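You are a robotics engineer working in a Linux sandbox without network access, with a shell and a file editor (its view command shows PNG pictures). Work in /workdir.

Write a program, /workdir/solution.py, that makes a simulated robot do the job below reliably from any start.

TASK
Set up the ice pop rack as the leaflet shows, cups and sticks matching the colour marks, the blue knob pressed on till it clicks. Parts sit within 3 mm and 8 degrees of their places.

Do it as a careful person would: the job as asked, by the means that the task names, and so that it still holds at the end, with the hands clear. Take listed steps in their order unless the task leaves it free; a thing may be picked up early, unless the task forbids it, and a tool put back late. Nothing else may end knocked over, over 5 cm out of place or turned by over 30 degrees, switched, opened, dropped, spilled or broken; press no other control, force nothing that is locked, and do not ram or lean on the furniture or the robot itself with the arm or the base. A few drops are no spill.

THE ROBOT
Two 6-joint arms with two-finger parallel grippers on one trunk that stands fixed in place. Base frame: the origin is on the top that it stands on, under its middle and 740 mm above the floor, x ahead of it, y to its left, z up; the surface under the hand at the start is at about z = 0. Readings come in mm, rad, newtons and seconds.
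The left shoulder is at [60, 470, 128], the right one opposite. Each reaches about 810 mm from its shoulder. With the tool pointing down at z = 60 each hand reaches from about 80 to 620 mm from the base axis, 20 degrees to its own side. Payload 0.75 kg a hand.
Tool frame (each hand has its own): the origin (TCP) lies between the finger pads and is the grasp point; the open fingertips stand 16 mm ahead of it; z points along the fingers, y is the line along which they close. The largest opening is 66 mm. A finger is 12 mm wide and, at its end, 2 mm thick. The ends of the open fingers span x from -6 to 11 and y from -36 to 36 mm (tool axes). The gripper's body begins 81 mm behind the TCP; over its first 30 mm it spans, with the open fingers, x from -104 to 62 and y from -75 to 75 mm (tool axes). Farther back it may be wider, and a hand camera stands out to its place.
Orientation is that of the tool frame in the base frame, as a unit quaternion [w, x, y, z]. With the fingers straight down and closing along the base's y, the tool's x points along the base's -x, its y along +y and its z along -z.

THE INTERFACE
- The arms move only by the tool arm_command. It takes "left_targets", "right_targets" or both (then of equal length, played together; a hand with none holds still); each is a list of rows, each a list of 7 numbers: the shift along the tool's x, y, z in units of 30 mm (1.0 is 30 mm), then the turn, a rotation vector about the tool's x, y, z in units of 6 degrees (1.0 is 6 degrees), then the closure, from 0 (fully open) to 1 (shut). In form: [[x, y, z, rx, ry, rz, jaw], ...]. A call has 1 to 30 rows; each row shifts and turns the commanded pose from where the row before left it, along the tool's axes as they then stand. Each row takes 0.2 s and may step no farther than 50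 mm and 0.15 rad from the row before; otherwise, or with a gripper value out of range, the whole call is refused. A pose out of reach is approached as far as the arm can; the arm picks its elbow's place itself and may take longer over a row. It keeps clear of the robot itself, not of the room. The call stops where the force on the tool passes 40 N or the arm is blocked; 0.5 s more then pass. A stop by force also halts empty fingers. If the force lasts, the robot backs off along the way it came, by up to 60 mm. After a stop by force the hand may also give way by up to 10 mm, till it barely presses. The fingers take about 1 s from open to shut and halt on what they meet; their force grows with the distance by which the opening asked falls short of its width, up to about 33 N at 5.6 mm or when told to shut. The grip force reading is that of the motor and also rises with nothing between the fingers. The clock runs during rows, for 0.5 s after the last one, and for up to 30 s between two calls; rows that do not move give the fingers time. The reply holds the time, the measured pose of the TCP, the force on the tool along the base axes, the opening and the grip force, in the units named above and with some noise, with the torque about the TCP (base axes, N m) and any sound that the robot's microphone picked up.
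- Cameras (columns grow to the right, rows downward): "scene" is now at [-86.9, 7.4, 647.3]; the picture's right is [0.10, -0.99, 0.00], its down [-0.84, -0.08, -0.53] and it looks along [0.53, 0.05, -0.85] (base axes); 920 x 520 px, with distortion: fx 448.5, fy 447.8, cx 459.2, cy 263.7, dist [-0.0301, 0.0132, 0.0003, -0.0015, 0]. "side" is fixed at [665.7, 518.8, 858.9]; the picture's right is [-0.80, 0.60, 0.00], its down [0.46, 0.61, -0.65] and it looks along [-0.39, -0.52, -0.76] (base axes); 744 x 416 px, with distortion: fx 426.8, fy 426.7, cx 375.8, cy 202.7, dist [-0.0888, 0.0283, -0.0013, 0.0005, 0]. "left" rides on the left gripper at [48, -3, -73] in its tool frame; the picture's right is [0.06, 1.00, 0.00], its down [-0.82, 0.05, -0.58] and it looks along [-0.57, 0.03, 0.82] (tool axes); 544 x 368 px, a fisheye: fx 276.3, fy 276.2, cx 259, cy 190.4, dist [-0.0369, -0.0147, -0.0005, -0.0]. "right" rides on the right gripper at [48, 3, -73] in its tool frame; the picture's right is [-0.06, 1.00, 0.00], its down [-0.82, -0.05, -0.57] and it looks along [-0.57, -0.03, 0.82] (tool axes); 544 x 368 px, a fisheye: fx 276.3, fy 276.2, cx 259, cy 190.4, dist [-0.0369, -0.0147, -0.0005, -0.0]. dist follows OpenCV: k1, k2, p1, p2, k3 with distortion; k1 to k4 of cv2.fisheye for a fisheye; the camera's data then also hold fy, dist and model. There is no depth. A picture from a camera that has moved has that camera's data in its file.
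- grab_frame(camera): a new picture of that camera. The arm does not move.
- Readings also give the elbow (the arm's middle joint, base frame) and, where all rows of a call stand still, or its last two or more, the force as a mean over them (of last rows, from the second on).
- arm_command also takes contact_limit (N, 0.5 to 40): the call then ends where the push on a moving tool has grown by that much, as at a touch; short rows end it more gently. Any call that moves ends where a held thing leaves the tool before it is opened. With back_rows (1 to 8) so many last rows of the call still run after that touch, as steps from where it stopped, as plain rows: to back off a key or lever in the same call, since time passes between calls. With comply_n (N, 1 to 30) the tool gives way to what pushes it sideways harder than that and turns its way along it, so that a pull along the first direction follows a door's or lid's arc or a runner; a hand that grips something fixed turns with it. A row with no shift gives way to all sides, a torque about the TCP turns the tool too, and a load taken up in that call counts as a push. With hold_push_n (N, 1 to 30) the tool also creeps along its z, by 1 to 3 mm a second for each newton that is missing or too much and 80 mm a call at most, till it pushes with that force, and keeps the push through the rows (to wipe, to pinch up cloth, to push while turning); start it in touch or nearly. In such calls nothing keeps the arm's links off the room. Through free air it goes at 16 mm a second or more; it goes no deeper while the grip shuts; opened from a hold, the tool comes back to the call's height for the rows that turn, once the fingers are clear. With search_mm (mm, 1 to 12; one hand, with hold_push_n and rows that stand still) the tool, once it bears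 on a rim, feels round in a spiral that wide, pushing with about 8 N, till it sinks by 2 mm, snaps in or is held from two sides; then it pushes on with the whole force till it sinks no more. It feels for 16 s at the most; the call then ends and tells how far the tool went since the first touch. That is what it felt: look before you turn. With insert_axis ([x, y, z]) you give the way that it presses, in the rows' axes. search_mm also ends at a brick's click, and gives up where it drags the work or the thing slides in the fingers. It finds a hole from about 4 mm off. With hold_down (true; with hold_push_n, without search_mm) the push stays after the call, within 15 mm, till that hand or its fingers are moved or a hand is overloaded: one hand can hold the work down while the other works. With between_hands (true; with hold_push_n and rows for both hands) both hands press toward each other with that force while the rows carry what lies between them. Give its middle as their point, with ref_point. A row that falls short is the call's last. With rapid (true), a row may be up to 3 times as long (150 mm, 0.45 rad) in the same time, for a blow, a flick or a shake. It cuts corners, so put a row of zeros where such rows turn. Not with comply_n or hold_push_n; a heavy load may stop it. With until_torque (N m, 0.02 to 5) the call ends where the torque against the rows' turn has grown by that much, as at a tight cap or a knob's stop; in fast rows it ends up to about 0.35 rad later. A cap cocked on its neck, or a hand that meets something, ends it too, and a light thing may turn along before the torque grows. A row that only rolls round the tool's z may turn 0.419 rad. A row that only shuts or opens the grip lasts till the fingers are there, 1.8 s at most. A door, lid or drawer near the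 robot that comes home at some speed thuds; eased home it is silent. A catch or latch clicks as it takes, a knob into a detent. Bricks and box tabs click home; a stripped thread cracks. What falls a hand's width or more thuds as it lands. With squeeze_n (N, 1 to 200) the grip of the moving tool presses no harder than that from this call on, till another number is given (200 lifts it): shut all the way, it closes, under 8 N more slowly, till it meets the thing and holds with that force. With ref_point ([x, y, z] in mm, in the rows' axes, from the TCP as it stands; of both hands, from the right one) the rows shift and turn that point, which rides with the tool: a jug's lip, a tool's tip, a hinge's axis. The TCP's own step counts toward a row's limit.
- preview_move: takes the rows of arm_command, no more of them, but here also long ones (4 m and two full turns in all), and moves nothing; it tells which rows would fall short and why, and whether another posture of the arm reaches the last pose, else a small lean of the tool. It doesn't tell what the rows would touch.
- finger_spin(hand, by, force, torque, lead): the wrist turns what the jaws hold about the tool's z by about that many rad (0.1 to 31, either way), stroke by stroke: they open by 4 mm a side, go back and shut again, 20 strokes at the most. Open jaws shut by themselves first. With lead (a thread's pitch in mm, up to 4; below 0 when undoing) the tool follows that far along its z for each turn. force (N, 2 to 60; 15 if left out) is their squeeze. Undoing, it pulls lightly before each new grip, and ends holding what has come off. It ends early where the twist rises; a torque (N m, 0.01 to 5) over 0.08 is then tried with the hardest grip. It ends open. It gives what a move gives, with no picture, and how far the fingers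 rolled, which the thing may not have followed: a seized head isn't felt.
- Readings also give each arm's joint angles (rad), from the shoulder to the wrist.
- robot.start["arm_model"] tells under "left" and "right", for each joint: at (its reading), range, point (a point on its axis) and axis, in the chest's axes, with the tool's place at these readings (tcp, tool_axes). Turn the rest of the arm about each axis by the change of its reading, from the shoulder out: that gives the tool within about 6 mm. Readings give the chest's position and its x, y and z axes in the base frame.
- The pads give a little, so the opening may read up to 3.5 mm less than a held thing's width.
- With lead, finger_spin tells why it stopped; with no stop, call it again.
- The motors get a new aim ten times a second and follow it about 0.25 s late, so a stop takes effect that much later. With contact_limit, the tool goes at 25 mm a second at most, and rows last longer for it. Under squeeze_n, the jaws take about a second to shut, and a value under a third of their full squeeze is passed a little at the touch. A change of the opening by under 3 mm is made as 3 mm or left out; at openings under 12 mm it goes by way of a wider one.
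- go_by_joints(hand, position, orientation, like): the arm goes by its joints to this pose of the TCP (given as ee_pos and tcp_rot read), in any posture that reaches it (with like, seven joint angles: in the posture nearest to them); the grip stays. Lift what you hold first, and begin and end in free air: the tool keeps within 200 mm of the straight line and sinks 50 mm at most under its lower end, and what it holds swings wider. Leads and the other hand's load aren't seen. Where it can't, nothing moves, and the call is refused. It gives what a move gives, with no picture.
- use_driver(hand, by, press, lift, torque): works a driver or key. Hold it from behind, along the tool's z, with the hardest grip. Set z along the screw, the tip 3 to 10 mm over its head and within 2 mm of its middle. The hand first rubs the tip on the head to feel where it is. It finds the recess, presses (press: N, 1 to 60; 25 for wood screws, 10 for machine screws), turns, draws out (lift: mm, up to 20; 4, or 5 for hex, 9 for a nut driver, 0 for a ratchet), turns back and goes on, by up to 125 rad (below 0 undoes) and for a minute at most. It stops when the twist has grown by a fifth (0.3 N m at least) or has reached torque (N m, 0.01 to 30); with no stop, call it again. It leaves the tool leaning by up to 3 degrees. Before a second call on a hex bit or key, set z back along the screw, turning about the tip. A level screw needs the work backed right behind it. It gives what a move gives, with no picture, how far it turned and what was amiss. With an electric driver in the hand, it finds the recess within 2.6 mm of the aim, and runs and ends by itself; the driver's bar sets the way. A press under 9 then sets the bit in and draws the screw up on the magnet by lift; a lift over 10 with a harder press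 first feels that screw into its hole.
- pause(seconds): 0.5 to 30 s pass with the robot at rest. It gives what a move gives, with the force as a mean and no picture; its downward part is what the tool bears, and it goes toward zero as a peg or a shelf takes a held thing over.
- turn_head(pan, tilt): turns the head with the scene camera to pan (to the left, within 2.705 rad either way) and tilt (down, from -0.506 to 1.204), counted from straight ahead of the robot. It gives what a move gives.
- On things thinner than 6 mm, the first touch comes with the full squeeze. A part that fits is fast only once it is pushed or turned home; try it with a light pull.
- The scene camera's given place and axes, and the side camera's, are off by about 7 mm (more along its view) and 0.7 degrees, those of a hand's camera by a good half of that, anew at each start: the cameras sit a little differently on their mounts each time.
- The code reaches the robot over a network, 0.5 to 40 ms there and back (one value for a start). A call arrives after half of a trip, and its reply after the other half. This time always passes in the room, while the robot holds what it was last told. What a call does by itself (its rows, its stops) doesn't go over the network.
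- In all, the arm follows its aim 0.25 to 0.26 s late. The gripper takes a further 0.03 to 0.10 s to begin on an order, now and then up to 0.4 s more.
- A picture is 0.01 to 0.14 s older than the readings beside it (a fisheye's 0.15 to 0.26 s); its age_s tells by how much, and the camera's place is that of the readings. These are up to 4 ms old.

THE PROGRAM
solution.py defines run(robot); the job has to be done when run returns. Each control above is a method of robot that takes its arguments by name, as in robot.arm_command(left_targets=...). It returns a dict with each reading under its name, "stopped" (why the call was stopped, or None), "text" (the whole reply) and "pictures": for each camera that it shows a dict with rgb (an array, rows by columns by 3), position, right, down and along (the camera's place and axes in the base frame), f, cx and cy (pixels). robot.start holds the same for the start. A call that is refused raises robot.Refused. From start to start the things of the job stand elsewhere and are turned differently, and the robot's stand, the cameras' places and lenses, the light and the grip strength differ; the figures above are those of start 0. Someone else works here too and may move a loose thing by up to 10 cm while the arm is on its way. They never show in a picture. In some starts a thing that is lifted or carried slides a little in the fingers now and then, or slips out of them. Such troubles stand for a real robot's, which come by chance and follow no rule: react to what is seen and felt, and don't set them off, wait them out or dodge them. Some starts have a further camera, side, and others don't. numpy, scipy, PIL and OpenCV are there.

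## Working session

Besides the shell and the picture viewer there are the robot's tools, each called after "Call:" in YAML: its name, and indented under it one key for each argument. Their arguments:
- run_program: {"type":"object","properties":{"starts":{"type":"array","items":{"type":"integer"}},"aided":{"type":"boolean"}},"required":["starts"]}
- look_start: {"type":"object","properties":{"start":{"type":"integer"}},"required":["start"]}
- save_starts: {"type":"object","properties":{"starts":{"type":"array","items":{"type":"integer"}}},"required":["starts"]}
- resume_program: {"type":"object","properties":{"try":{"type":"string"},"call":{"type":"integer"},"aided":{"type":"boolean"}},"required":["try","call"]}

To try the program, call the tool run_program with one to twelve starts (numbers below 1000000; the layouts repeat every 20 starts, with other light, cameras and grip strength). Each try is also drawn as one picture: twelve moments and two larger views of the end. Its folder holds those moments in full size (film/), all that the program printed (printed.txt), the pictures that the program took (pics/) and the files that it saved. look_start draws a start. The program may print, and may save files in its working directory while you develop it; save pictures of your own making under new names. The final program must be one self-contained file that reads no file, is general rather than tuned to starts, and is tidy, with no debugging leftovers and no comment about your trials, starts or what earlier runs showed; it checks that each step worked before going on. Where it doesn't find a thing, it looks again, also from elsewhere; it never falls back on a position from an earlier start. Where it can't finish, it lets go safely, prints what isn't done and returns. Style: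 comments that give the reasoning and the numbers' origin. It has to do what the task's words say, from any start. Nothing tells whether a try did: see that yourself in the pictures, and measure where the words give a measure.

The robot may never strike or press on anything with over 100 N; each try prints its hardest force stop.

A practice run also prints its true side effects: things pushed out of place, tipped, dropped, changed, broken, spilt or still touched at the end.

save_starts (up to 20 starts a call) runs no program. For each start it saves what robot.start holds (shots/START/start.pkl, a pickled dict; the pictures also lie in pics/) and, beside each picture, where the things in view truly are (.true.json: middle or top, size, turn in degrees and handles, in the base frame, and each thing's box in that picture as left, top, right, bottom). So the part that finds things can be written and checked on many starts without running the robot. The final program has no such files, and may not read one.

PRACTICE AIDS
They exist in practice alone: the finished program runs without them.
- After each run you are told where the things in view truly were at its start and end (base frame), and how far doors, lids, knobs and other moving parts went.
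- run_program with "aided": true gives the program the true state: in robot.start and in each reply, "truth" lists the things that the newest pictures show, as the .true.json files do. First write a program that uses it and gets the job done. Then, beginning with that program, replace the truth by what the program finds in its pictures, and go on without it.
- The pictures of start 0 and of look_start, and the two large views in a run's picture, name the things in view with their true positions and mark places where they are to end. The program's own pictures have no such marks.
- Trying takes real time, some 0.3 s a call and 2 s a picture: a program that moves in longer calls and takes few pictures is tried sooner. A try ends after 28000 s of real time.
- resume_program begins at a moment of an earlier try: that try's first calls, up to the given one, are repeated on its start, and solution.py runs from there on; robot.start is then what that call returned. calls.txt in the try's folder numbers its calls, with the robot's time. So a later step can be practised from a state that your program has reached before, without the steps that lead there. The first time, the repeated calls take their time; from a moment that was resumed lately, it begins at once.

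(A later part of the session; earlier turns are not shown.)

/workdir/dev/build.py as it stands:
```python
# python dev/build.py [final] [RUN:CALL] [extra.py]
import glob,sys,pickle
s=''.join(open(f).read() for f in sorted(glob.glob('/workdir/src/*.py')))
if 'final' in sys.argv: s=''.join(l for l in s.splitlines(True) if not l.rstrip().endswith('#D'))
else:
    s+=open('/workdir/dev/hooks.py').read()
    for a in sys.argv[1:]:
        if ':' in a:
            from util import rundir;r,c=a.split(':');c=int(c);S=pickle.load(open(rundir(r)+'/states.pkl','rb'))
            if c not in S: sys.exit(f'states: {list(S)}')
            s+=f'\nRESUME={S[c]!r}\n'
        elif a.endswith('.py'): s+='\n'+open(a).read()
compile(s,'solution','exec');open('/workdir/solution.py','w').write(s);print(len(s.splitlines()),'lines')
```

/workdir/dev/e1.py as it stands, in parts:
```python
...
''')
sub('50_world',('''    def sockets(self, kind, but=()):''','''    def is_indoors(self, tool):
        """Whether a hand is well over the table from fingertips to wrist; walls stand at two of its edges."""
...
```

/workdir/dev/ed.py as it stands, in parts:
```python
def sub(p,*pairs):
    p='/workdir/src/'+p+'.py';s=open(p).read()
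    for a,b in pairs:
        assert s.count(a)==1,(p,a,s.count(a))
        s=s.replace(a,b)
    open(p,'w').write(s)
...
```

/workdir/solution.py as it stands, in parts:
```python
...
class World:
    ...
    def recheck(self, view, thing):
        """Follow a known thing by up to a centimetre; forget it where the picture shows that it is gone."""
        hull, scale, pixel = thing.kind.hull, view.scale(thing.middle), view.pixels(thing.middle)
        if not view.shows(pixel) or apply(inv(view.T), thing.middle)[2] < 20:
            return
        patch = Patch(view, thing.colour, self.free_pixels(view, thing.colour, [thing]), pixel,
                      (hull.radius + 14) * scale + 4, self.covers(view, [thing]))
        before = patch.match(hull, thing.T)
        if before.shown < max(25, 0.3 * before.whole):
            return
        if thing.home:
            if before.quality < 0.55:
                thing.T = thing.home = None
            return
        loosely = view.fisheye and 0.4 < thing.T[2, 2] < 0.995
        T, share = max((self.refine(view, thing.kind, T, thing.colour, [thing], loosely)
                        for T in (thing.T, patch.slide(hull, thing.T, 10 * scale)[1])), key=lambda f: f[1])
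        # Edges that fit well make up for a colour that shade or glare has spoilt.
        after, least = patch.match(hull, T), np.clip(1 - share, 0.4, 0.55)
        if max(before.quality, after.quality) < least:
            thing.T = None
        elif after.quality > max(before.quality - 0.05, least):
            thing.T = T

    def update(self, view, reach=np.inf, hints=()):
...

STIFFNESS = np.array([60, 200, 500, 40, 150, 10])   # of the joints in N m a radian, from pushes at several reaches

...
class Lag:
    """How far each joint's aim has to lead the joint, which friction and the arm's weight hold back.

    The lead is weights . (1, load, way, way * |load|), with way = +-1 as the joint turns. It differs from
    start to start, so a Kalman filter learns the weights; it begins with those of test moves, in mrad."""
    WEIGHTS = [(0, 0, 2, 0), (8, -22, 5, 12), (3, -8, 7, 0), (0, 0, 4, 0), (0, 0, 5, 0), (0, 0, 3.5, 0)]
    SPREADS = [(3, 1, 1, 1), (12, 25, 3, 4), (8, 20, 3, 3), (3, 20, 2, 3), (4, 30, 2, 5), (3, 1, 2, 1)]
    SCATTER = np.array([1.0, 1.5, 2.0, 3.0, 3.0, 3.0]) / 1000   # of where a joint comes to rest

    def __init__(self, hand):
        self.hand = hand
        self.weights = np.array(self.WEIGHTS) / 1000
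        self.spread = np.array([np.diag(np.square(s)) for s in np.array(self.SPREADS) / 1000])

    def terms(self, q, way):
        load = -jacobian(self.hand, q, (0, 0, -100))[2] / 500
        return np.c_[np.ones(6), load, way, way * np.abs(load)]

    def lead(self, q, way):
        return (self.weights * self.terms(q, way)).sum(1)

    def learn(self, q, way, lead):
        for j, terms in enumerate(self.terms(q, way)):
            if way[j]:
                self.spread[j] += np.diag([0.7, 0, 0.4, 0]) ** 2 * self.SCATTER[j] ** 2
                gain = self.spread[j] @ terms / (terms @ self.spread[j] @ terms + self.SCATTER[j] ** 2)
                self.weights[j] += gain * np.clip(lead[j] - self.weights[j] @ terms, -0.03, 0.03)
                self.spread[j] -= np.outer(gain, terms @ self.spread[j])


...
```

```bash
cd /workdir; sed -n 1,290p src/80_job.py
```

```text
# ---------------------------------------------------------------- the job

Seat = collections.namedtuple("Seat", "kind colour y z")   # where a part's top ends up, in the rack's frame


class Job:
    def __init__(self, robot):
        self.robot, self.world = robot, World()
        self.arms = [Arm(robot, hand) for hand in SIDES]
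        self.head_error = np.eye(4)
        self.handled, self.trail = None, None   # the part last gone for, and where it last was

    # ---- looking and getting about

    def look(self, arm=None):
        """A picture from an arm's camera, or from the head's."""
        camera = arm.hand if arm else "scene"
        covers = [(STAND, np.eye(4))] + [b for other in self.arms if other is not arm for b in other.bodies()]
        if arm:
            covers.append((fingers(round(arm.opening), 1.0), arm.tool))
        view = View(self.robot.grab_frame(camera=camera)["pictures"][camera], covers)
        view.T = arm.tool @ arm.mount if arm else view.T @ self.head_error
        return view

    def obstacles(self, arm):
        return self.world.bodies() + [(STAND, np.eye(4))] + [b for other in self.arms if other is not arm for b in other.bodies()]

    def travel(self, arm, goal, opening=None):
        """Take an arm to these joint angles, with the other one parked. Gives whether it got there."""
        if goal is not PARKED:
            for other in self.arms:
                if other is not arm:
                    self.park(other)
        for _ in range(3):
            path = way_between(arm, goal, max(opening or 0, arm.opening), self.obstacles(arm))
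            if path is None:
                note("no way")  #D
                return False
            if opening is not None:
                arm.jaw = 1 - opening / WIDEST
            if arm.follow(path):
                return True
        return False

    def park(self, arm):
        if np.abs(arm.q - PARKED).max() > 0.15 and not self.travel(arm, PARKED):
            raise Unfinished(f"the {arm.hand} arm finds no free way back")

    def can_stand(self, arm, tool, room):
        q = joints_for(arm.hand, tool)
        bodies = arm_bodies(arm.hand, q, WIDEST)
        return (leeway(q) > 0.1 and lowest(bodies[:3]) > 110 and self.world.is_indoors(tool)
                and arm_clearance(bodies, self.obstacles(arm), room + 1) > room)

    # ---- getting to know the table and the robot

    def find_fixtures(self):
        """Find the rack and the leaflet, turning the head where they don't show."""
        world = self.world
        for head in (None, (0.0, 1.0), (0.4, 0.95), (-0.4, 0.95), (0.0, 0.75)):
            if head:
                self.robot.turn_head(pan=head[0], tilt=head[1])
            view = self.look()
            world.find_table(view)
            if world.find_rack(view) and world.find_leaflet(view):
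                return view
        raise Unfinished("the rack or its leaflet is not to be seen")

    def calibrate(self, scene):
        """The readings are off by some degrees in each joint, and each camera sits a little off its mount.
        The fingers show how a hand's camera sits, and the rack, seen from three sides by each, shows the rest."""
        world, sightings = self.world, []
        guess = np.r_[world.rack.T[:2, 3], heading(world.rack.T[:, 0])]

        def errors(x):
            rack = pose((x[0], x[1], DECK), rot_z(x[2]))
            found = [miss(tool_at(arm.hand, angles + x[3:].reshape(2, 6)[self.arms.index(arm)]) @ arm.mount,
                          rack @ inv(seen), (0, 0, 100)) / np.repeat([0.8, 0.005], 3) for arm, angles, seen in sightings]
            return np.r_[(x[:3] - guess) / (12, 12, 0.015), x[3:] / np.tile(np.repeat([0.012, 0.04], 3), 2), *found]

        for arm in self.arms:
            side, shots = SIDES[arm.hand], []
            for at, camera_side, lean, opening in (((0, 150, 125), 90, 10, 66), ((-90, 90, 125), 170, 5, 50),
                                                   ((0, 70, 120), 90, 35, 34)):
                tool = world.rack.T @ tool_pose(np.multiply(at, (1, side, 1)), side * camera_side * DEG, lean * DEG)
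                inward = unit((shoulder(arm.hand) - tool[:3, 3]) * (1, 1, 0))
                tool = next((T for by in range(0, 240, 20) if self.can_stand(arm, T := shifted(tool, by * inward), 30)), None)
                if tool is not None and self.travel(arm, joints_for(arm.hand, tool), opening):
                    shots.append((self.look(arm), arm.angles, arm.opening))
            nominal = arm.mount
            found = search_and_fit(lambda d: [Sight(view, blade, inv(nominal @ nudge(d)) @ pose((0, s * opening / 2, 0)), [], "dark")
                                              for view, _, opening in shots for s, blade in FINGER_BLADES.items()],
                                   [2.2, 2.2, 4, 0.004, 0.004, 0.004])
            arm.mount = nominal @ nudge(found.x)
            note("mount", arm.hand, found.x * [1, 1, 1, 57, 57, 57], np.array(found.shares))  #D
            for view, angles, opening in shots:
                tool = tool_at(arm.hand, angles + arm.offsets)
                view.T = tool @ arm.mount
                covers = [(fingers(round(opening), 1.0), tool)]
                known = any(a is arm for a, _, _ in sightings)
                found = search_and_fit(lambda d: [sight(view, RACK.shape, world.rack.T, covers, camera=view.T @ nudge(d))],
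                                       np.repeat([4, 0.015] if known else [9, 0.04], 3), 4000, 6)
                note("rack", found.x * [1, 1, 1, 57, 57, 57], found.shares[0])  #D
                show("cal", [sight(view, RACK.shape, world.rack.T, covers, camera=view.T @ nudge(found.x))])  #D
                if found.shares[0] > 0.55:
                    sightings.append((arm, angles, inv(view.T @ nudge(found.x)) @ world.rack.T))
                    x = least_squares(errors, np.r_[guess, np.zeros(12)], loss="soft_l1", f_scale=2).x
                    world.rack.T = pose((x[0], x[1], DECK), rot_z(x[2]))
                    self.arms[0].offsets, self.arms[1].offsets = x[3:].reshape(2, 6)
            if not any(a is arm for a, _, _ in sightings):
                raise Unfinished(f"the {arm.hand} hand's camera doesn't make out the rack")
        note("offsets", x[:2], x[2:] / DEG, "\n", errors(x)[15:].reshape(-1, 6))  #D
        found = search_and_fit(lambda d: [sight(scene, RACK.shape, world.rack.T, scene.covers, camera=scene.T @ nudge(d))],
                               [5, 5, 9, 0.008, 0.008, 0.008])
        self.head_error = nudge(found.x)
        note("head", found.x * [1, 1, 1, 57, 57, 57], found.shares)  #D
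        scene = View(scene.picture, scene.covers)
        scene.T = scene.T @ self.head_error
        world.find_table(scene)
        world.find_leaflet(scene)
        return scene

    def survey(self):
        for arm in self.arms:
            self.park(arm)
        view = self.look()
        self.world.update(view)
        show_world("survey", self.world, view)  #D
        return view

    def unseen(self, view, points):
        """Which points a picture doesn't show."""
        own = apply(inv(view.T), points)
        hidden = ~view.shows(view.lens(own), 15) | (own[:, 2] < 20) | (norm(own, axis=1) > (380 if view.fisheye else np.inf))
        for shape, T in view.covers + self.world.bodies():
            back = inv(T)
            hidden[~hidden] = shape.hides(apply(back, view.T[:3, 3]), apply(back, points[~hidden]))
        return hidden

    def hunt(self, wanted):
        """Look for missing things with the head, then with the hands: where one was lost, and where the head can't see."""
        world, view = self.world, self.survey()
        if all(t.T is not None for t in wanted):
            return
        grid = np.array(list(itertools.product(range(-40, 720, 22), range(-700, 701, 22), [8.0])))
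        grid = grid[(world.inside_table(grid) > 30) & (STAND.distance(grid) > 10)]
        for shape, T in world.bodies():
            grid = grid[shape.distance(apply(inv(T), grid)) > 6]
        behind, aside = apply(inv(world.leaflet.T), grid)[:, :2].T
        grid = grid[behind < np.where(np.abs(aside) < 210, 0, 150)]
        worth = 0.05 + self.unseen(view, grid)
        if self.handled in wanted:
            worth *= 1 + 8 * np.exp(-(norm(grid[:, :2] - self.trail[:2], axis=1) / 150) ** 2)
        lens, rng = self.look(self.arms[0]), np.random.default_rng(len(grid))
        for _ in range(14):
            options = []
            for target in rng.choice(grid, 150, p=worth / worth.sum()):
                arm = self.arms[rng.integers(2)]
                tool = tool_pose((0, 0, 0), rng.uniform(-np.pi, np.pi), rng.uniform(-35, 25) * DEG)
                # The clearest part of a hand's picture lies 15 degrees off the fingers' way, beside their tips.
                sightline = tool[:3, :3] @ (-0.26, 0, 0.97)
                tool[:3, 3] = target - rng.uniform(220, 280) * sightline - tool[:3, :3] @ arm.mount[:3, 3]
                if self.can_stand(arm, tool, 25):
                    lens.T, lens.covers = tool @ arm.mount, [(fingers(WIDEST), tool)]
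                    options.append((worth @ self.unseen(lens, grid), arm, tool))
            _, arm, tool = min(options, key=lambda o: o[0], default=(0, None, None))
            if arm and self.travel(arm, joints_for(arm.hand, tool), WIDEST):
                view = self.look(arm)
                world.update(view, 400)
                show_world("hunt", world, view)  #D
                if all(t.T is not None for t in wanted):
                    return
                worth[~self.unseen(view, grid)] *= 0.15

    # ---- taking and putting

    def take(self, thing, carry):
        """Look at a part from close by, and lift it. Gives False, with empty hands, where it is not as planned."""
        world, arm, grasp = self.world, carry.arm, carry.grasp
        planned = carry.tool @ inv(grasp.tool)
        view = self.look(arm)
        world.seek(view, thing)
        show_world("hover", world, view, thing)  #D
        for back, slack in ((22, 20), (0, 6)):
            if thing.T is None:
                break
            T = thing.kind.nearest(thing.T, planned)
            tool, (far, turn) = T @ grasp.tool, gap(T, planned)
            room = room_for(arm, thing.kind.nearest(world.settled(thing), T) @ grasp.tool, grasp.opening, world.bodies([thing]))
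            note("seen off by", as_nudge(inv(planned) @ T) * [1, 1, 1, 57, 57, 57])  #D
            if far > slack or turn > 20 * DEG or room < -2:
                break
            planned = T
            if back:
                if not arm.glide(backed_off(tool, back)):
                    break
                view = self.look(arm)
                world.recheck(view, thing)
                show_world("near", world, view, thing)  #D
                continue
            arm.trim(backed_off(tool, 20), PAD, (1.5, 1.5, 4, 0.03, 0.03, 0.03))
            if gap(arm.tool, backed_off(tool, 20))[0] < 8:
                arm.feel(tool, 7)
            note("at grasp", miss(arm.tool, tool, PAD) * [1, 1, 1, 57, 57, 57])  #D
            if norm(miss(arm.tool, tool, PAD)[:3]) < 5 and arm.trim(tool, PAD, (2.5, 2.5, 1.5, 0.05, 0.05, 0.05)):
                arm.set_jaws(0)
                note("width", arm.opening, miss(arm.tool, tool, PAD) * [1, 1, 1, 57, 57, 57])  #D
                # The pads give, so the opening reads about 1.2 mm less than the width.
                if abs(arm.opening + 1.2 - grasp.width) < 3:
                    # Shutting centres the part between the fingers and squares it to them.
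                    d = as_nudge(inv(arm.tool) @ tool) * (1, 0, 1, 0, 1, 0)
                    rise = Place(world, thing, T).rise
                    arm.load, arm.grip, arm.width = thing, nudge(d) @ inv(grasp.tool), arm.opening
                    thing.T, thing.held, thing.home = None, True, None
                    # A stick that is jammed aslant in a slot comes out along its own length.
                    way = T[:3, 2] / T[2, 2] if thing.kind is STICK and leans(T) else UP
                    arm.glide(shifted(arm.tool, (rise + 4) * way), 10)
                    return True
                arm.set_jaws(grasp.opening)
        if gap(arm.tool, backed_off(carry.tool, STANDOFF))[0] > 15:
            arm.glide(backed_off(arm.tool, 40))
        return False

    def see_grip(self, arm, view):
        """Measure how the part sits in the fingers; it may have slid or swung."""
        thing, about = arm.load, apply(inv(arm.grip), PAD)
        covers = view.covers[-1:] + [(t.kind.shape, t.T) for t in (self.world.rack, self.world.guide) if t.T is not None]

        def sights(d):
            return [sight(view, thing.kind.shape, arm.tool @ varied(arm.grip, d, about), covers, thing.colour)]

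        # The knob is too short and round to show a small swing.
        swing = 0.004 if thing.kind is KNOB else 0.03
        near = fit(sights, [2.5, 1, 2.5, 0.025, swing, 0.025], (10, 5, 3))
        wide = search_and_fit(sights, [5, 1, 6, 0.025, 8 * swing, 0.025], 1500, 2)
        found = wide if wide.shares[0] > near.shares[0] + 0.1 else near
        note("grip", found.x * [1, 1, 1, 57, 57, 57], near.shares[0], wide.shares[0])  #D
        if found.shares[0] > 0.3:
            arm.grip = varied(arm.grip, found.x, about)
        view.covers.append((thing.kind.hull, arm.tool @ arm.grip))

    def see_holder(self, arm, view, holder, seat):
        """Where a hand's picture puts a seat of the rack or the guide, or None. What is left of the arm's error
        cancels that way, since the held part is measured in the same picture."""
        shape = GUIDE_HOLES if holder.kind is GUIDE else holder.kind.shape
        covers, about = self.world.covers(view, [holder]), apply(inv(holder.T), seat[:3, 3])
        T = shifted(holder.T, arm.drift)
        found = fit(lambda d: [sight(view, shape, varied(T, d, about), covers)], [2.5, 2.5, 1.5, 0.012, 0.012, 0.012], (8, 4, 3))
        note("holder", (found.x + np.r_[arm.drift, 0, 0, 0]) * [1, 1, 1, 57, 57, 57], found.shares[0], np.diag(found.spread)[:3] ** 0.5)  #D
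        self.last = sight(view, shape, varied(T, found.x, about), covers)  #D
        if found.shares[0] < 0.35 or np.diag(found.spread)[:2].max() > 1:
            return None
        seen = varied(shifted(seat, arm.drift), found.x, (0, 0, 0))
        arm.drift = arm.drift + 0.3 * found.x[:3]
        return seen

    def insert(self, arm, place, nominal):
        """Line the held part up over its seat by sight, and feel it down. Gives whether it went in."""
        kind = arm.load.kind
        entry, foot = ENTRIES[kind], -2 * kind.hull.half[2] * UP
        seat = shifted(nominal, arm.drift)

        def look_again():
            nonlocal seat
            view = self.look(arm)
            self.see_grip(arm, view)
            seen = self.see_holder(arm, view, place.holder, nominal)
            show("aim", [self.last, sight(view, arm.load.kind.shape, arm.tool @ arm.grip, view.covers[-2:-1], arm.load.colour)])  #D
            seat = seat if seen is None else seen

        def tool_for(z):
            return seat @ pose((*aside, z)) @ inv(arm.grip)

        def hover():
            """Where the shoulder's arc through the mouth of the seat begins; from 10 mm up the foot doesn't hide it."""
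            return tool_at(arm.hand, swung(arm.hand, joints_for(arm.hand, tool_for(entry.height - 2)), 12))

        def offset():
            return apply(inv(seat) @ arm.tool @ arm.grip, foot) - foot

        def height():
            return offset()[2]

        def astray():
            note("error", miss(arm.tool, hover(), apply(arm.grip, foot)) * [1, 1, 1, 57, 57, 57])  #D
            return np.abs(miss(arm.tool, hover(), apply(arm.grip, foot)) / entry.tolerance).max()

        # The guide hides the whole rack under it, so the rack is looked at past its side.
        over = arm.tool
        if kind is GUIDE:
```

```bash
cd /workdir; sed -n 291,560p src/80_job.py
```

```text
            arm.glide(shifted(over, -50 * nominal[:3, 0]))
        look_again()
        if kind is GUIDE:
            arm.glide(over)
        # The seat lies a mm or so from where it is seen. Each miss tells where it is not, and the next aim
        # is the spot with the most belief within the play.
        spots = np.array(list(itertools.product(np.arange(-5, 5.1, 0.5), repeat=2)))
        belief = (1 + (spots ** 2).sum(1) / 4) ** -3
        covered = np.exp(-(((spots[:, None] - spots) / entry.play) ** 2).sum(2))
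        for _ in range(10):
            aside = spots[np.argmax(covered @ belief)]
            note("aside", aside)  #D
            room = room_for(arm, shifted(nominal, (entry.enough - 2) * UP) @ inv(arm.grip), arm.width + 6, place.others)
            if room < -1 or not arm.glide(hover(), 10):
                return False
            for _ in range(3):
                arm.trim(hover(), apply(arm.grip, foot), entry.tolerance, 6)
                look_again()
                if astray() < 1.5:
                    break
            if arm.dip(height() - max(entry.height - 8, entry.end + 2)):
                note("dipped", apply(inv(seat) @ arm.tool @ arm.grip, foot) - foot, arm.reply[arm.hand + "_contact_force"])  #D
                for goal, stride in ((entry.end + 8, 12), (entry.end, 4)):
                    if height() > goal + 1 and not arm.feel(tool_for(goal), stride):
                        break
                    note("down", apply(inv(seat) @ arm.tool @ arm.grip, foot) - foot, arm.reply[arm.hand + "_contact_force"])  #D
            if height() > entry.enough:
                note("held back", apply(inv(seat) @ arm.tool @ arm.grip, foot) - foot, arm.reply[arm.hand + "_contact_force"])  #D
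                look_again()   # it may be home all the same, if it has slid down in the fingers
            if height() < entry.enough:
                return True
            if height() > entry.height - 8:
                belief *= np.where((np.abs(spots - offset()[:2]) < 0.8 * np.array(entry.play)).all(1), 0.1, 1)
            arm.glide(shifted(arm.tool, (entry.height + 10 - height()) * UP), 10)
        return False

    def set_down(self, arm, T):
        """Put the held part on the table, after a look at the spot. Gives whether it got there."""
        world, view = self.world, self.look(arm)
        self.see_grip(arm, view)
        world.update(view, 260)
        if (clearance([(arm.load.kind.hull, T)], world.bodies([world.battens]), 5) < 5
                or room_for(arm, shifted(T, 3 * UP) @ inv(arm.grip), arm.width + 6, world.bodies()) < 0
                or not arm.glide(shifted(T, 8 * UP) @ inv(arm.grip))):
            return False
        arm.trim(shifted(T, 8 * UP) @ inv(arm.grip), PAD, (5, 5, 3, 0.025, 0.025, 0.1))
        arm.feel(shifted(T, -4 * UP) @ inv(arm.grip), 3, 4)
        note("set down", (arm.tool @ arm.grip)[2, 3] - T[2, 3])  #D
        return True

    def let_go(self, arm):
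        thing, arm.load = arm.load, None
        thing.T, thing.held = arm.tool @ arm.grip, False
        self.trail = thing.middle
        arm.set_jaws(arm.width + 15)
        arm.glide(backed_off(arm.tool, STANDOFF - 10), 8)

    def put(self, arm, place, T):
        """Take the held part to a place and let go of it there. Gives False, still holding it, where that fails."""
        thing, over = arm.load, shifted(T, (place.rise + 8) * UP)
        if not self.travel(arm, joints_for(arm.hand, over @ inv(arm.grip))):
            return False
        arm.clicked = False
        if not (self.insert(arm, place, T) if place.holder else self.set_down(arm, T)):
            return False
        locks = place.holder and thing.kind is KNOB
        if locks:
            arm.press(35)   # short of the robot's stop at 40 N, after which it would back off and pull at the knob
        self.let_go(arm)
        if locks and not arm.clicked:
            # The knob may have slid in the grip; the shut fingertips can't slide past its top.
            start = arm.tool
            tips = pose(T[:3, 3] + 8 * UP - start[:3, :3] @ PAD, start[:3, :3])
            arm.set_jaws(0)
            arm.glide(shifted(tips, 10 * UP))
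            arm.trim(shifted(tips, 10 * UP), PAD, (1.5, 1.5, 3, 0.05, 0.05, 0.05))
            arm.feel(shifted(tips, -4 * UP), 4)
            arm.press(40)
            arm.glide(start)
        return True

    def put_aside(self, arm, origin):
        """Put the held part where its grip allows, so that it can be taken anew."""
        options = [(place.penalty + awkwardness(arm.hand, T @ inv(arm.grip), place.rise), place, T)
                   for place in stopovers(self.world, arm.load, True) + origin for T in place.kind.alike(place.T)]
        roomy = ((place, T) for cost, place, T in sorted(options, key=lambda o: o[0])
                 if cost < np.inf and room_for(arm, T @ inv(arm.grip), arm.width + 15, place.others) > 1)
        if not any(self.put(arm, place, T) for place, T in itertools.islice(roomy, 3)):
            raise Unfinished(f"there is no place to put {arm.load} down")

    def drag(self, thing):
        """Draw a part that no grasp reaches toward open table, with the shut fingertips pressed on its top."""
        world, plan = self.world, best_drag(self.world, self.arms, thing)
        if plan is None:
            raise Unfinished(f"neither hand gets at {thing}")
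        arm, tool, by = plan
        note("===== drag", thing, thing.middle, arm.hand, by, tool[:3, 2])  #D
        self.handled, self.trail = thing, thing.middle
        world.setbacks.append(tool)
        if not self.travel(arm, joints_for(arm.hand, backed_off(tool, STANDOFF)), 0):
            return
        planned, view = thing.T, self.look(arm)
        world.seek(view, thing)
        show_world("hover", world, view, thing)  #D
        if thing.T is None or norm(thing.middle - self.trail) > 10 or thing.T[:3, 2] @ planned[:3, 2] < np.cos(15 * DEG):
            return
        tool = shifted(tool, (top_of(thing.kind, thing.T) - top_of(thing.kind, planned)) * (1, 1, 0))
        if not arm.glide(shifted(tool, 12 * UP)):
            return
        arm.trim(shifted(tool, 12 * UP), PAD, (1.5, 1.5, 4, 0.05, 0.05, 0.05))
        arm.feel(shifted(tool, -5 * UP), 3, 4)
        note("pressed", miss(arm.tool, tool, PAD), arm.reply[arm.hand + "_contact_force"])  #D
        arm.wipe(by, 14)
        note("dragged", miss(arm.tool, shifted(tool, by), PAD), arm.reply[arm.hand + "_contact_force"])  #D
        arm.glide(backed_off(shifted(arm.tool, 15 * UP), 40))
        thing.T = shifted(thing.T, by)
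        view = self.look(arm)
        world.seek(view, thing)
        show_world("hover", world, view, thing)  #D

    def check(self, arm, thing, seat):
        """See whether a part sits in its seat. The seats centre the parts, so one that is off is far off."""
        world, view = self.world, self.look(arm)
        nominal = self.seat_pose(seat)
        thing.T = nominal
        seen = self.see_holder(arm, view, world.guide if seat.kind is GUIDE else self.holder(seat), nominal)
        if seat.kind is GUIDE:
            T, there = seen, nominal
        else:
            there = shifted(nominal, arm.drift) if seen is None else seen
            T, share = world.refine(view, thing.kind, there, thing.colour, [thing])
            show("check", [self.last, sight(view, thing.kind.shape, T, world.covers(view, [thing]), thing.colour)])  #D
            note("share", share)  #D
            T = T if share > 0.4 else None
        if T is not None and (seat.kind is not KNOB or arm.clicked):
            # One picture tells a thing's distance far less well than its direction.
            off, sightline = T[:3, 3] - there[:3, 3], unit(there[:3, 3] - view.T[:3, 3])
            note("check", thing, off, norm(np.cross(off, sightline)), off @ sightline, gap(there, thing.kind.nearest(T, there))[1] / DEG)  #D
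            if norm(np.cross(off, sightline)) < 3 and abs(off @ sightline) < 7 and gap(there, thing.kind.nearest(T, there))[1] < 8 * DEG:
                thing.home = seat
                return True
        note("CHECK FAILED")  #D
        world.seek(view, thing)
        return False

    # ---- the leaflet's steps

    def seat_pose(self, seat):
        if seat.kind in (KNOB, STICK):
            return self.world.guide.T @ pose((0, seat.y, seat.z - 20))
        return self.world.rack.T @ pose((0, seat.y, seat.z))

    def holder(self, seat):
        return self.world.guide if seat.kind in (KNOB, STICK) else self.world.rack

    def seats(self):
        """In the leaflet's order: cups on the left, then on the right, guide, knob, sticks on the left, then on the right."""
        marks = list(zip(self.world.marks, SLOTS))
        return ([Seat(CUP, colour, y, 12) for colour, y in marks] + [Seat(GUIDE, "pale", 0, 20), Seat(KNOB, "blue", 0, 46)]
                + [Seat(STICK, colour, y, 48) for colour, y in marks])

    def open_seats(self):
        return [seat for seat in self.seats() if all(t.home != seat for t in self.world.loose)]

    def work_on(self, seat):
        """Carry a part one stage toward a seat."""
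        world = self.world
        things = [t for t in world.loose if (t.kind, t.colour) == seat[:2] and not t.home]
        if missing := [t for t in things if t.T is None]:
            self.hunt(missing)
        # Of two like parts, one that is on its way goes first, else the one farther to the seat's side.
        known = sorted((t for t in things if t.T is not None), key=lambda t: (t is not self.handled, -t.middle[1] * seat.y))
        for thing in known:
            if route := best_route(world, self.arms, thing, Place(world, thing, self.seat_pose(seat), self.holder(seat))):
                break
        else:
            if not known:
                raise Unfinished(f"{things[0]} is not to be found")
            return self.drag(known[0])
        note("=====", thing, thing.middle, seat.y, [(c.arm.hand, c.grasp.width, round(c.grasp.lean / DEG), round(float(c.cost), 1)) for c in route])  #D
        self.handled, self.trail = thing, thing.middle
        carry, arm = route[0], route[0].arm
        if not self.travel(arm, joints_for(arm.hand, backed_off(carry.tool, STANDOFF)), carry.grasp.opening):
            world.setbacks.append(carry.tool)
            self.survey()
            return
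        if gap(thing.T, self.seat_pose(seat))[0] < 12 and self.check(arm, thing, seat):
            return
        origin = [Place(world, thing, carry.tool @ inv(carry.grasp.tool))] * (thing.kind is GUIDE)
        with self.minding_slips(arm):
            if not self.take(thing, carry):
                world.setbacks.append(carry.tool)
            elif not self.put(arm, carry.place, carry.end):
                world.setbacks.append(carry.end @ carry.grasp.tool)
                self.put_aside(arm, origin)
            elif len(route) == 1:
                self.check(arm, thing, seat)

    @contextlib.contextmanager
    def minding_slips(self, arm):
        try:
            yield
        except Slipped:
            note("SLIPPED", arm.reply["text"].split("time_s")[0], arm.tool[:3, 3])  #D
            arm.load.held, arm.load = False, None
            self.trail = arm.tool[:3, 3]
            arm.glide(shifted(arm.tool, 30 * UP))
            self.survey()

    def get_ready(self):
        if dev_resume(self): return  #D
        for arm in self.arms:
            self.park(arm)
        scene = self.find_fixtures()
        self.world.update(scene)
        scene = self.calibrate(scene)
        for thing in self.world.loose:
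            thing.T = None
        self.world.update(scene)
        show_world("survey", self.world, scene)  #D

    def work(self):
        self.get_ready()
        tries = collections.Counter()
        while seats := self.open_seats():
            dev_dump(self)  #D
            if not tries[seats[0]]:
                self.world.setbacks = []
            tries[seats[0]] += 1
            if tries[seats[0]] > 16:
                raise Unfinished(f"16 tries did not get the {seats[0].kind.name} into its place")
            self.work_on(seats[0])
            # At the end of each step the head sees, with the hands out of the way, that all its parts are still there.
            if all(seat.kind is not seats[0].kind for seat in self.open_seats()):
                self.survey()

    def withdraw(self):
        """Put down whatever is held, at the worst on what lies under it, and get the hands clear."""
        for arm in sorted(self.arms, key=lambda a: a.load is None):
            with contextlib.suppress(Unfinished, self.robot.Refused), self.minding_slips(arm):
                if arm.load:
                    self.put_aside(arm, [])
            with contextlib.suppress(Unfinished, self.robot.Refused), self.minding_slips(arm):
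                if arm.load:
                    arm.feel(shifted(arm.tool, -lowest(arm.bodies()) * UP), 6, 4)
                    self.let_go(arm)
                self.park(arm)


def run(robot):
    robot = dev_begin(robot)  #D
    job = Job(robot)
    try:
        job.work()
        print("The rack is set up.")
    except Exception as trouble:   # whatever it is, nothing may be left hanging in a hand
        note("FAILED", _tb.format_exc())  #D
        job.withdraw()
        left = [str(t) for t in job.world.pops + [job.world.guide, job.world.knob] if not t.home]
        print(f"Not finished: {trouble}. Not in place: {', '.join(left)}.")
    finally:  #D
        dev_end(job)  #D
```

```bash
sleep 200; cat /tmp/all_views.txt; pgrep -f t_views | wc -l
```

```text
22/69 222 take the knob fails its recheck
22/69 222 take the knob LOST
22/70 171 take the knob fails its recheck
22/75 138 take the guide moved [-10.71   0.44  14.59] 0 2
22/75 201 take the guide moved [  7.97   0.04 -13.75] 0 0
22/76 108 take the yellow cup moved [-6.59 -3.49 -7.02] 178 0
16/30 267 take the knob fails its recheck
16/30 267 take the knob LOST
19/40 646 survey the red stick fails its recheck
19/40 646 survey the red stick moved [15.2  -6.82 41.04] 0 32
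19/45 196 take the guide new [233.8  -29.22  18.17]
19/45 258 take the knob moved [-7.42  1.76  4.21] 72 0
19/45 322 take the stick rest new [ 270.15 -284.87   30.52]
36
0
```

```bash
cd /workdir; cat dev/ed.py; cat dev/hooks.py | head -80; cat dev/t_trouble.py
```

```text
def sub(p,*pairs):
    p='/workdir/src/'+p+'.py';s=open(p).read()
    for a,b in pairs:
        assert s.count(a)==1,(p,a,s.count(a))
        s=s.replace(a,b)
    open(p,'w').write(s)
def span(p,a,b,new):
    p='/workdir/src/'+p+'.py';s=open(p).read()
    assert s.count(a)==1,(a,s.count(a))
    i=s.index(a);j=s.index(b,i) if b else len(s)
    open(p,'w').write(s[:i]+new+s[j:])


# ---------------------------------------------------------------- development only
import pickle as _pickle, time as _time, traceback as _tb, os as _os
np.set_printoptions(suppress=True, linewidth=200, precision=2)
_D = {"n": 0, "t": 0, "log": [], "pic": 0, "t0": _time.time(), "truth": None, "dir": "."}


def note(*a):
    if _D["dir"] == "." and "f" not in _D:
        _D["f"] = open("notes.txt", "w")
    print(f"[{_D['n']} {_D['t']:.0f}s]", *[f"{x:.2f}" if isinstance(x, float) else x for x in a], flush=True, file=_D.get("f"))


def show(name, sights):
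    if not sights or _D["dir"] is None:
        return
    v = sights[0].view
    k = 2 if v.fisheye else 1.5
    im = cv2.resize(v.rgb, None, fx=k, fy=k, interpolation=cv2.INTER_CUBIC)
    for s in sights:
        e = Edges(s, 3)
        if len(e.points):
            for p, b in zip(e.start, e.choose(s.seen, 1.0)[1]):
                cv2.circle(im, tuple(int(round(x)) for x in ((p + .5) * k - .5) * 8), 7, (255, 0, 255) if b < .3 else (0, 0, 255), -1, cv2.LINE_AA, 3)
    cv2.imwrite(f"{_D['dir']}/v{_D['n']:04d}_{name}.jpg", (im[::-1, ::-1] if v.fisheye else im)[..., ::-1], [1, 80])


def show_world(name, w, v, thing=None):
    ts = [t for t in w.known() if t.kind is not BATTENS and (not v.fisheye or norm(t.middle - v.T[:3, 3]) < 400)]
    show(name, [sight(v, t.kind.shape, t.T, w.covers(v, [t])) for t in ts])
    lost = [str(t) for t in w.loose if t.T is None and not t.held]
    if thing is not None and thing.T is not None:
        tr = [t for t in _D["truth"] or [] if t["name"].endswith(thing.kind.name)]
        tr = min(tr, key=lambda t: norm(thing.middle - t["centre"]), default=None)
        note(name, thing.middle, f"tilt {tilt(thing.T) / DEG:.0f}", *(["true off", thing.middle - tr["centre"], tr["tilt"]] if tr else []), *(["lost", lost] if lost else []))
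    else:
        note(name, "lost", lost)


class _Spy:
    def __init__(s, robot):
        s._r, s.start, s.Refused = robot, robot.start, robot.Refused
        s._add("start", {}, robot.start)

    def _add(s, n, k, r):
        d = {a: b for a, b in r.items() if a != "pictures"}
        d["pictures"] = {c: dict(p, rgb=cv2.imencode(".png", p["rgb"])[1]) for c, p in r.get("pictures", {}).items()}
        _D["log"].append((n, k, d, None))
        _D["t"] = r.get("time_s", _D["t"])
        if "truth" in r and n == "grab_frame":
            _D["truth"] = r["truth"]["things"] if isinstance(r["truth"], dict) else r["truth"]
        extra = [l for l in r.get("text", "").split("\n") if "sound" in l or "hear" in l or "microphone" in l]
        if extra:
            note("SOUND", extra)

    def __getattr__(s, n):
        def f(**k):
            _D["n"] += 1
            try:
                r = getattr(s._r, n)(**k)
            except s.Refused as e:
                note("REFUSED", n, e)
                _D["log"].append((n, k, {"refused": str(e)}, None))
                raise
            s._add(n, k, r)
            return r
        return f


def dev_begin(robot):
    return _Spy(robot)


def dev_end(job):
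    note("real", _time.time() - _D["t0"], "cpu", _time.process_time(), "pictures", sum(l[0] == "grab_frame" for l in _D["log"]))
    if _D["dir"] == ".":
        _pickle.dump(_D["log"], open("log.pkl", "wb"))


# python t_trouble.py RUN... : the stages that did not go as planned
import sys,glob,re
for r in sys.argv[1:]:
  r,*s=r.split('/')
  for f in sorted(glob.glob(f'/workdir/runs/{int(r):03d}_start{s[0] if s else "*"}/notes.txt')):
    txt=open(f).read();st=re.split(r'(?m)^(?=.*=====)',txt);out=[];n=0;held=0
    for k,b in enumerate(st):
        L=[re.sub(r' +',' ',l) for l in b.strip().split('\n')]
        bad=[l for l in L if re.search(r"CHECK FAILED|SLIPPED|no way|hunt|stop |REFUSED|lost \['|FAILED",l)]
        h=sum('held back' in l for l in L);held+=h
        if k and 'drag' not in L[0] and 'now lost' not in L[0]:
            n+=1
            if not any(' grip ' in l or 'SLIPPED' in l for l in L): bad+=['  NOT TAKEN: '+' | '.join(l.split('] ',1)[1] for l in L[1:] if re.search('seen off|at grasp|width|check',l))[-200:]]
        if 'drag' in L[0]:
            d=[l for l in L if 'dragged' in l]
            if not d or abs(float(d[0].split('[')[2].split()[2]))>4: bad+=d or ['  not dragged']
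        if h>2: bad.append(f'  held back {h} times')
        if bad: out+=[L[0][:150].replace('===== ','')]+['     '+l[:230] for l in bad]
    last=txt.strip().split('\n')[-1]
    print('#',f.split('/')[3],n,'stages',held,'held back',last.split(']')[0]+']');[print('  ',o) for o in out]
```

```bash
cd /workdir; (dev/py t_survey.py 0 1 2 3 4 5 6 7 8 9 > /tmp/s1.txt 2>&1 & dev/py t_survey.py 10 11 12 13 14 15 16 17 18 19 > /tmp/s2.txt 2>&1; wait); cat /tmp/s1.txt /tmp/s2.txt | cut -c1-200 | head -90
```

```text
0 ; rygygr ; [324. -55.] ; -0.5 ; leaf ; [514. -89.] ; -5 ; table ; -740.0 ; 670.0 ; -35.0 ; 885.0 ; 0.6+3.7s
1 ; rygygr ; [378. -49.] ; -0.3 ; leaf ; [555. -29.] ; 5 ; table ; -975.0 ; 650.0 ; -70.0 ; 1020.0 ; 0.6+3.8s ; off red ice pop stick [24. -7. 26.] yaw -4 tilt 90/0
2 ; rygygr ; [399. -40.] ; 0.5 ; leaf ; [605. -21.] ; -8 ; table ; -740.0 ; 675.0 ; -55.0 ; 880.0 ; 0.6+3.7s ; MISS yellow ice pop stick [480.0, -240.0, 48.0] ; off green ice pop cup [22. 16. -0.] yaw
3 ; rygygr ; [372.  37.] ; -0.6 ; leaf ; [535.  50.] ; 4 ; table ; -680.0 ; 785.0 ; -85.0 ; 825.0 ; 0.6+3.6s ; off red ice pop stick [-11. -19.   1.] yaw 0 tilt 0/0 ; MISS green ice pop stick [521.0, 
4 ; rygygr ; [324.   6.] ; 0.1 ; leaf ; [503. -14.] ; -8 ; table ; -690.0 ; 715.0 ; -115.0 ; 810.0 ; 0.6+4.0s
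5 ; rygygr ; [371. -42.] ; -0.2 ; leaf ; [564. -85.] ; -6 ; table ; -1000.0 ; 705.0 ; -60.0 ; 1295.0 ; 0.6+3.8s ; off yellow ice pop stick [-14.  19.   0.] yaw -4 tilt 0/0 ; off green ice pop cup [ 1.
6 ; rygygr ; [391. -40.] ; 0.3 ; leaf ; [571.  55.] ; -11 ; table ; -735.0 ; 660.0 ; -55.0 ; 825.0 ; 0.6+3.8s ; off red ice pop cup [17. 13. -0.] yaw -11 tilt 0/0 ; MISS red ice pop stick [449.0, -316
7 ; rygygr ; [ 329. -100.] ; -0.2 ; leaf ; [ 504. -122.] ; 3 ; table ; -1000.0 ; 595.0 ; -120.0 ; 960.0 ; 0.6+3.4s
8 ; rygygr ; [371. -49.] ; -0.0 ; leaf ; [553. -49.] ; 6 ; table ; -755.0 ; 705.0 ; -75.0 ; 910.0 ; 0.6+4.0s ; MISS yellow ice pop cup [448.0, 422.0, 37.0]
9 ; rygygr ; [386. -52.] ; 0.5 ; leaf ; [ 529. -138.] ; -6 ; table ; -770.0 ; 785.0 ; -60.0 ; 1295.0 ; 0.6+3.8s
10 ; rygygr ; [370. -43.] ; 0.4 ; leaf ; [472.  12.] ; 0 ; table ; -1000.0 ; 725.0 ; -80.0 ; 1295.0 ; 0.6+3.8s
11 ; rygygr ; [370. -52.] ; -0.5 ; leaf ; [ 531. -121.] ; -2 ; table ; -760.0 ; 640.0 ; -80.0 ; 790.0 ; 0.6+4.3s ; MISS yellow ice pop cup [346.0, 454.0, 37.0]
12 ; rygygr ; [388. -50.] ; -0.2 ; leaf ; [559.  30.] ; -5 ; table ; -755.0 ; 720.0 ; -60.0 ; 1200.0 ; 0.6+3.7s ; MISS red ice pop stick [506.0, -330.0, 48.0]
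13 ; rygygr ; [ 383. -149.] ; -0.3 ; leaf ; [ 555. -233.] ; -2 ; table ; -845.0 ; 540.0 ; -60.0 ; 1100.0 ; 0.6+3.9s
14 ; rygygr ; [331.  50.] ; -0.6 ; leaf ; [517.  63.] ; 7 ; table ; -645.0 ; 755.0 ; -95.0 ; 790.0 ; 0.6+3.7s
15 ; rygygr ; [384.  59.] ; -0.1 ; leaf ; [581.  79.] ; 4 ; table ; -910.0 ; 825.0 ; -65.0 ; 1100.0 ; 0.6+4.0s ; MISS red ice pop stick [506.0, -261.0, 48.0]
16 ; rygygr ; [393.  42.] ; -0.7 ; leaf ; [582.  71.] ; 10 ; table ; -1000.0 ; 745.0 ; -60.0 ; 1170.0 ; 0.6+4.0s ; off red ice pop cup [22. -6. -0.] yaw 4 tilt 0/0 ; MISS yellow ice pop stick [540.0, 
17 ; rygygr ; [311.  -1.] ; 0.2 ; leaf ; [499.  65.] ; 9 ; table ; -690.0 ; 695.0 ; -95.0 ; 770.0 ; 0.6+3.9s ; off red ice pop cup [-22.  -5.  -0.] yaw 2 tilt 0/0 ; off yellow ice pop cup [-22.  -6.  
18 ; rygygr ; [385.  51.] ; -0.4 ; leaf ; [610.  48.] ; 0 ; table ; -665.0 ; 835.0 ; -15.0 ; 1295.0 ; 0.6+4.0s
19 ; rygygr ; [381.  12.] ; 0.8 ; leaf ; [569. -45.] ; -1 ; table ; -680.0 ; 720.0 ; -60.0 ; 1000.0 ; 0.6+3.8s
```

```bash
cd /workdir; cat > dev/_e.py <<'E'
from ed import *
sub('60_arm',
 ("# of the joints in N m a radian, from pushes at several reaches","# of the joints in N m a radian: measured force over lag"),
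 ("""    The lead is weights . (1, load, way, way * |load|), with way = +-1 as the joint turns. It differs from
    start to start, so a Kalman filter learns the weights; it begins with those of test moves, in mrad.\"\"\"""",
  """    The lead is weights . (1, load, way, way * |load|), with way = +-1 as the joint turns. Friction is never quite
    the same, so a Kalman filter learns the weights. It begins with typical differences of aim and reading, in mrad.\"\"\""""))
sub('50_world',
 ("""        elif after.quality > max(before.quality - 0.05, least):
            thing.T = T
""","""        elif after.quality > max(before.quality - 0.05, least) and (loosely or abs(T[2, 3] - thing.T[2, 3]) < 10):
            thing.T = T
"""))
E
dev/py _e.py; python dev/build.py final; awk '{ if (length($0)>120) print NR": "length($0)}' solution.py | wc -l; awk '{ if (length($0)>120) print NR": "$0}' solution.py; python -m pyflakes solution.py 2>&1 | head
```

```text
2054 lines
37
283: GUIDE = Kind("guide", pierced_plate(56, 292, -8, 0, [(y, 12.3, 4.4) for y in SLOTS] + [(y, 9, 9) for y in (-134, 0, 134)]),
303: # A stick can also jam partway into a slot, aslant. These are such poses, turned about the slot's middle, in the seat's frame.
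305:           for out, leans in ((18, (-9, 9)), (32, (-9, 9)), (45, (-25, -12, 12, 25))) for across in leans for along in (-8, 8)]
308: # can hold it up but the fingers. A part that is pressed on its seat may jump in the fingers, so it is let go just over it.
415:     return pose([47.8, -2.85 * s, -73.3], Rotation.from_euler("xyz", [-35.05, 0, 90 - 3.45 * s], degrees=True).as_matrix())
421:     return [(fingers(round(opening)), tool), (PALM, tool), (FOREARM_BODY, fore), (UPPER_BODY, upper), (WAIST_BODY, waist)]
427:     return min(clearance(bodies[:3] + bodies[5:], others, enough), clearance(bodies[1:2], bodies[3:5], enough + 15) - 15)
492:         self.cells = tuple(np.clip(c + 0.5, 0, 127).astype(np.uint8) for c in colour_cell(r - g, b - g, self.tone.max(2)))
634:             # An outline lies where the colour ends. Colours wash out at grazing angles, so the rest still counts a little.
637:             self.peak *= 0.25 + 0.75 * np.where(outline[:, None], inside * (1 - 0.6 * outside), np.maximum(inside, outside))
1009:         """Whether a ray gets down to the parts' height over the table within reach, without meeting the leaflet first."""
1045:                 if norm(thing.middle - view.T[:3, 3]) < reach and not (thing.home and (view.fisheye or thing is self.guide)):
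1153:         rows = [[*(as_nudge(inv(a) @ b) / np.repeat([30, 6 * DEG], 3)).tolist(), self.jaw] for a, b in zip(poses, poses[1:])]
1177:         """The aim that takes each joint to q going that way. One with no way keeps its aim, and its friction holds it."""
1198:         return min(map(leeway, path)) > -0.04 and np.abs(np.diff([self.q, *path], axis=0)).max() < 0.35 and self.follow(path)
1201:         """Move the tool straight down to T, `stride` mm a call, till something holds it back. Gives whether it got there."""
1204:         return self.grope(lambda s: joints_for(self.hand, shifted(between(start, T, min(s / far, 1)), max(s - far, 0) * way)),
1215:         """Follow track(mm) -> angles till the tool has gone `far` along `way`, or bears `push` N more, trails or strays.
1344:         self.rise = next((h for h in range(least, 140, 4) if clearance([(self.kind.hull, shifted(T, h * UP))], beside, 10) >= 10), 140)
1482:         shifts += list(itertools.takewhile(lambda by: clearance([(hull, shifted(T, by + 2 * UP))], others, 5) > least, steps))[1:]
1569:         return self.world.bodies() + [(STAND, np.eye(4))] + [b for other in self.arms if other is not arm for b in other.bodies()]
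1620:                           rack @ inv(seen), (0, 0, 100)) / np.repeat([0.8, 0.005], 3) for arm, angles, seen in sightings]
1629:                 tool = next((T for by in range(0, 240, 20) if self.can_stand(arm, T := shifted(tool, by * inward), 30)), None)
1633:             found = search_and_fit(lambda d: [Sight(view, blade, inv(nominal @ nudge(d)) @ pose((0, s * opening / 2, 0)), [], "dark")
1642:                 found = search_and_fit(lambda d: [sight(view, RACK.shape, world.rack.T, covers, camera=view.T @ nudge(d))],
1651:         found = search_and_fit(lambda d: [sight(scene, RACK.shape, world.rack.T, scene.covers, camera=scene.T @ nudge(d))],
1670:         hidden = ~view.shows(view.lens(own), 15) | (own[:, 2] < 20) | (norm(own, axis=1) > (380 if view.fisheye else np.inf))
1677:         """Look for missing things with the head, then with the hands: where one was lost, and where the head can't see."""
1723:             room = room_for(arm, thing.kind.nearest(world.settled(thing), T) @ grasp.tool, grasp.opening, world.bodies([thing]))
1757:         covers = view.covers[-1:] + [(t.kind.shape, t.T) for t in (self.world.rack, self.world.guide) if t.T is not None]
1777:         found = fit(lambda d: [sight(view, shape, varied(T, d, about), covers)], [2.5, 2.5, 1.5, 0.012, 0.012, 0.012], (8, 4, 3))
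1913:         if thing.T is None or norm(thing.middle - self.trail) > 10 or thing.T[:3, 2] @ planned[:3, 2] < np.cos(15 * DEG):
1941:             if norm(np.cross(off, sightline)) < 3 and abs(off @ sightline) < 7 and gap(there, thing.kind.nearest(T, there))[1] < 8 * DEG:
1958:         """In the leaflet's order: cups on the left, then on the right, guide, knob, sticks on the left, then on the right."""
1960:         return ([Seat(CUP, colour, y, 12) for colour, y in marks] + [Seat(GUIDE, "pale", 0, 20), Seat(KNOB, "blue", 0, 46)]
1973:         known = sorted((t for t in things if t.T is not None), key=lambda t: (t is not self.handled, -t.middle[1] * seat.y))
1975:             if route := best_route(world, self.arms, thing, Place(world, thing, self.seat_pose(seat), self.holder(seat))):
python3.13: No module named pyflakes
```

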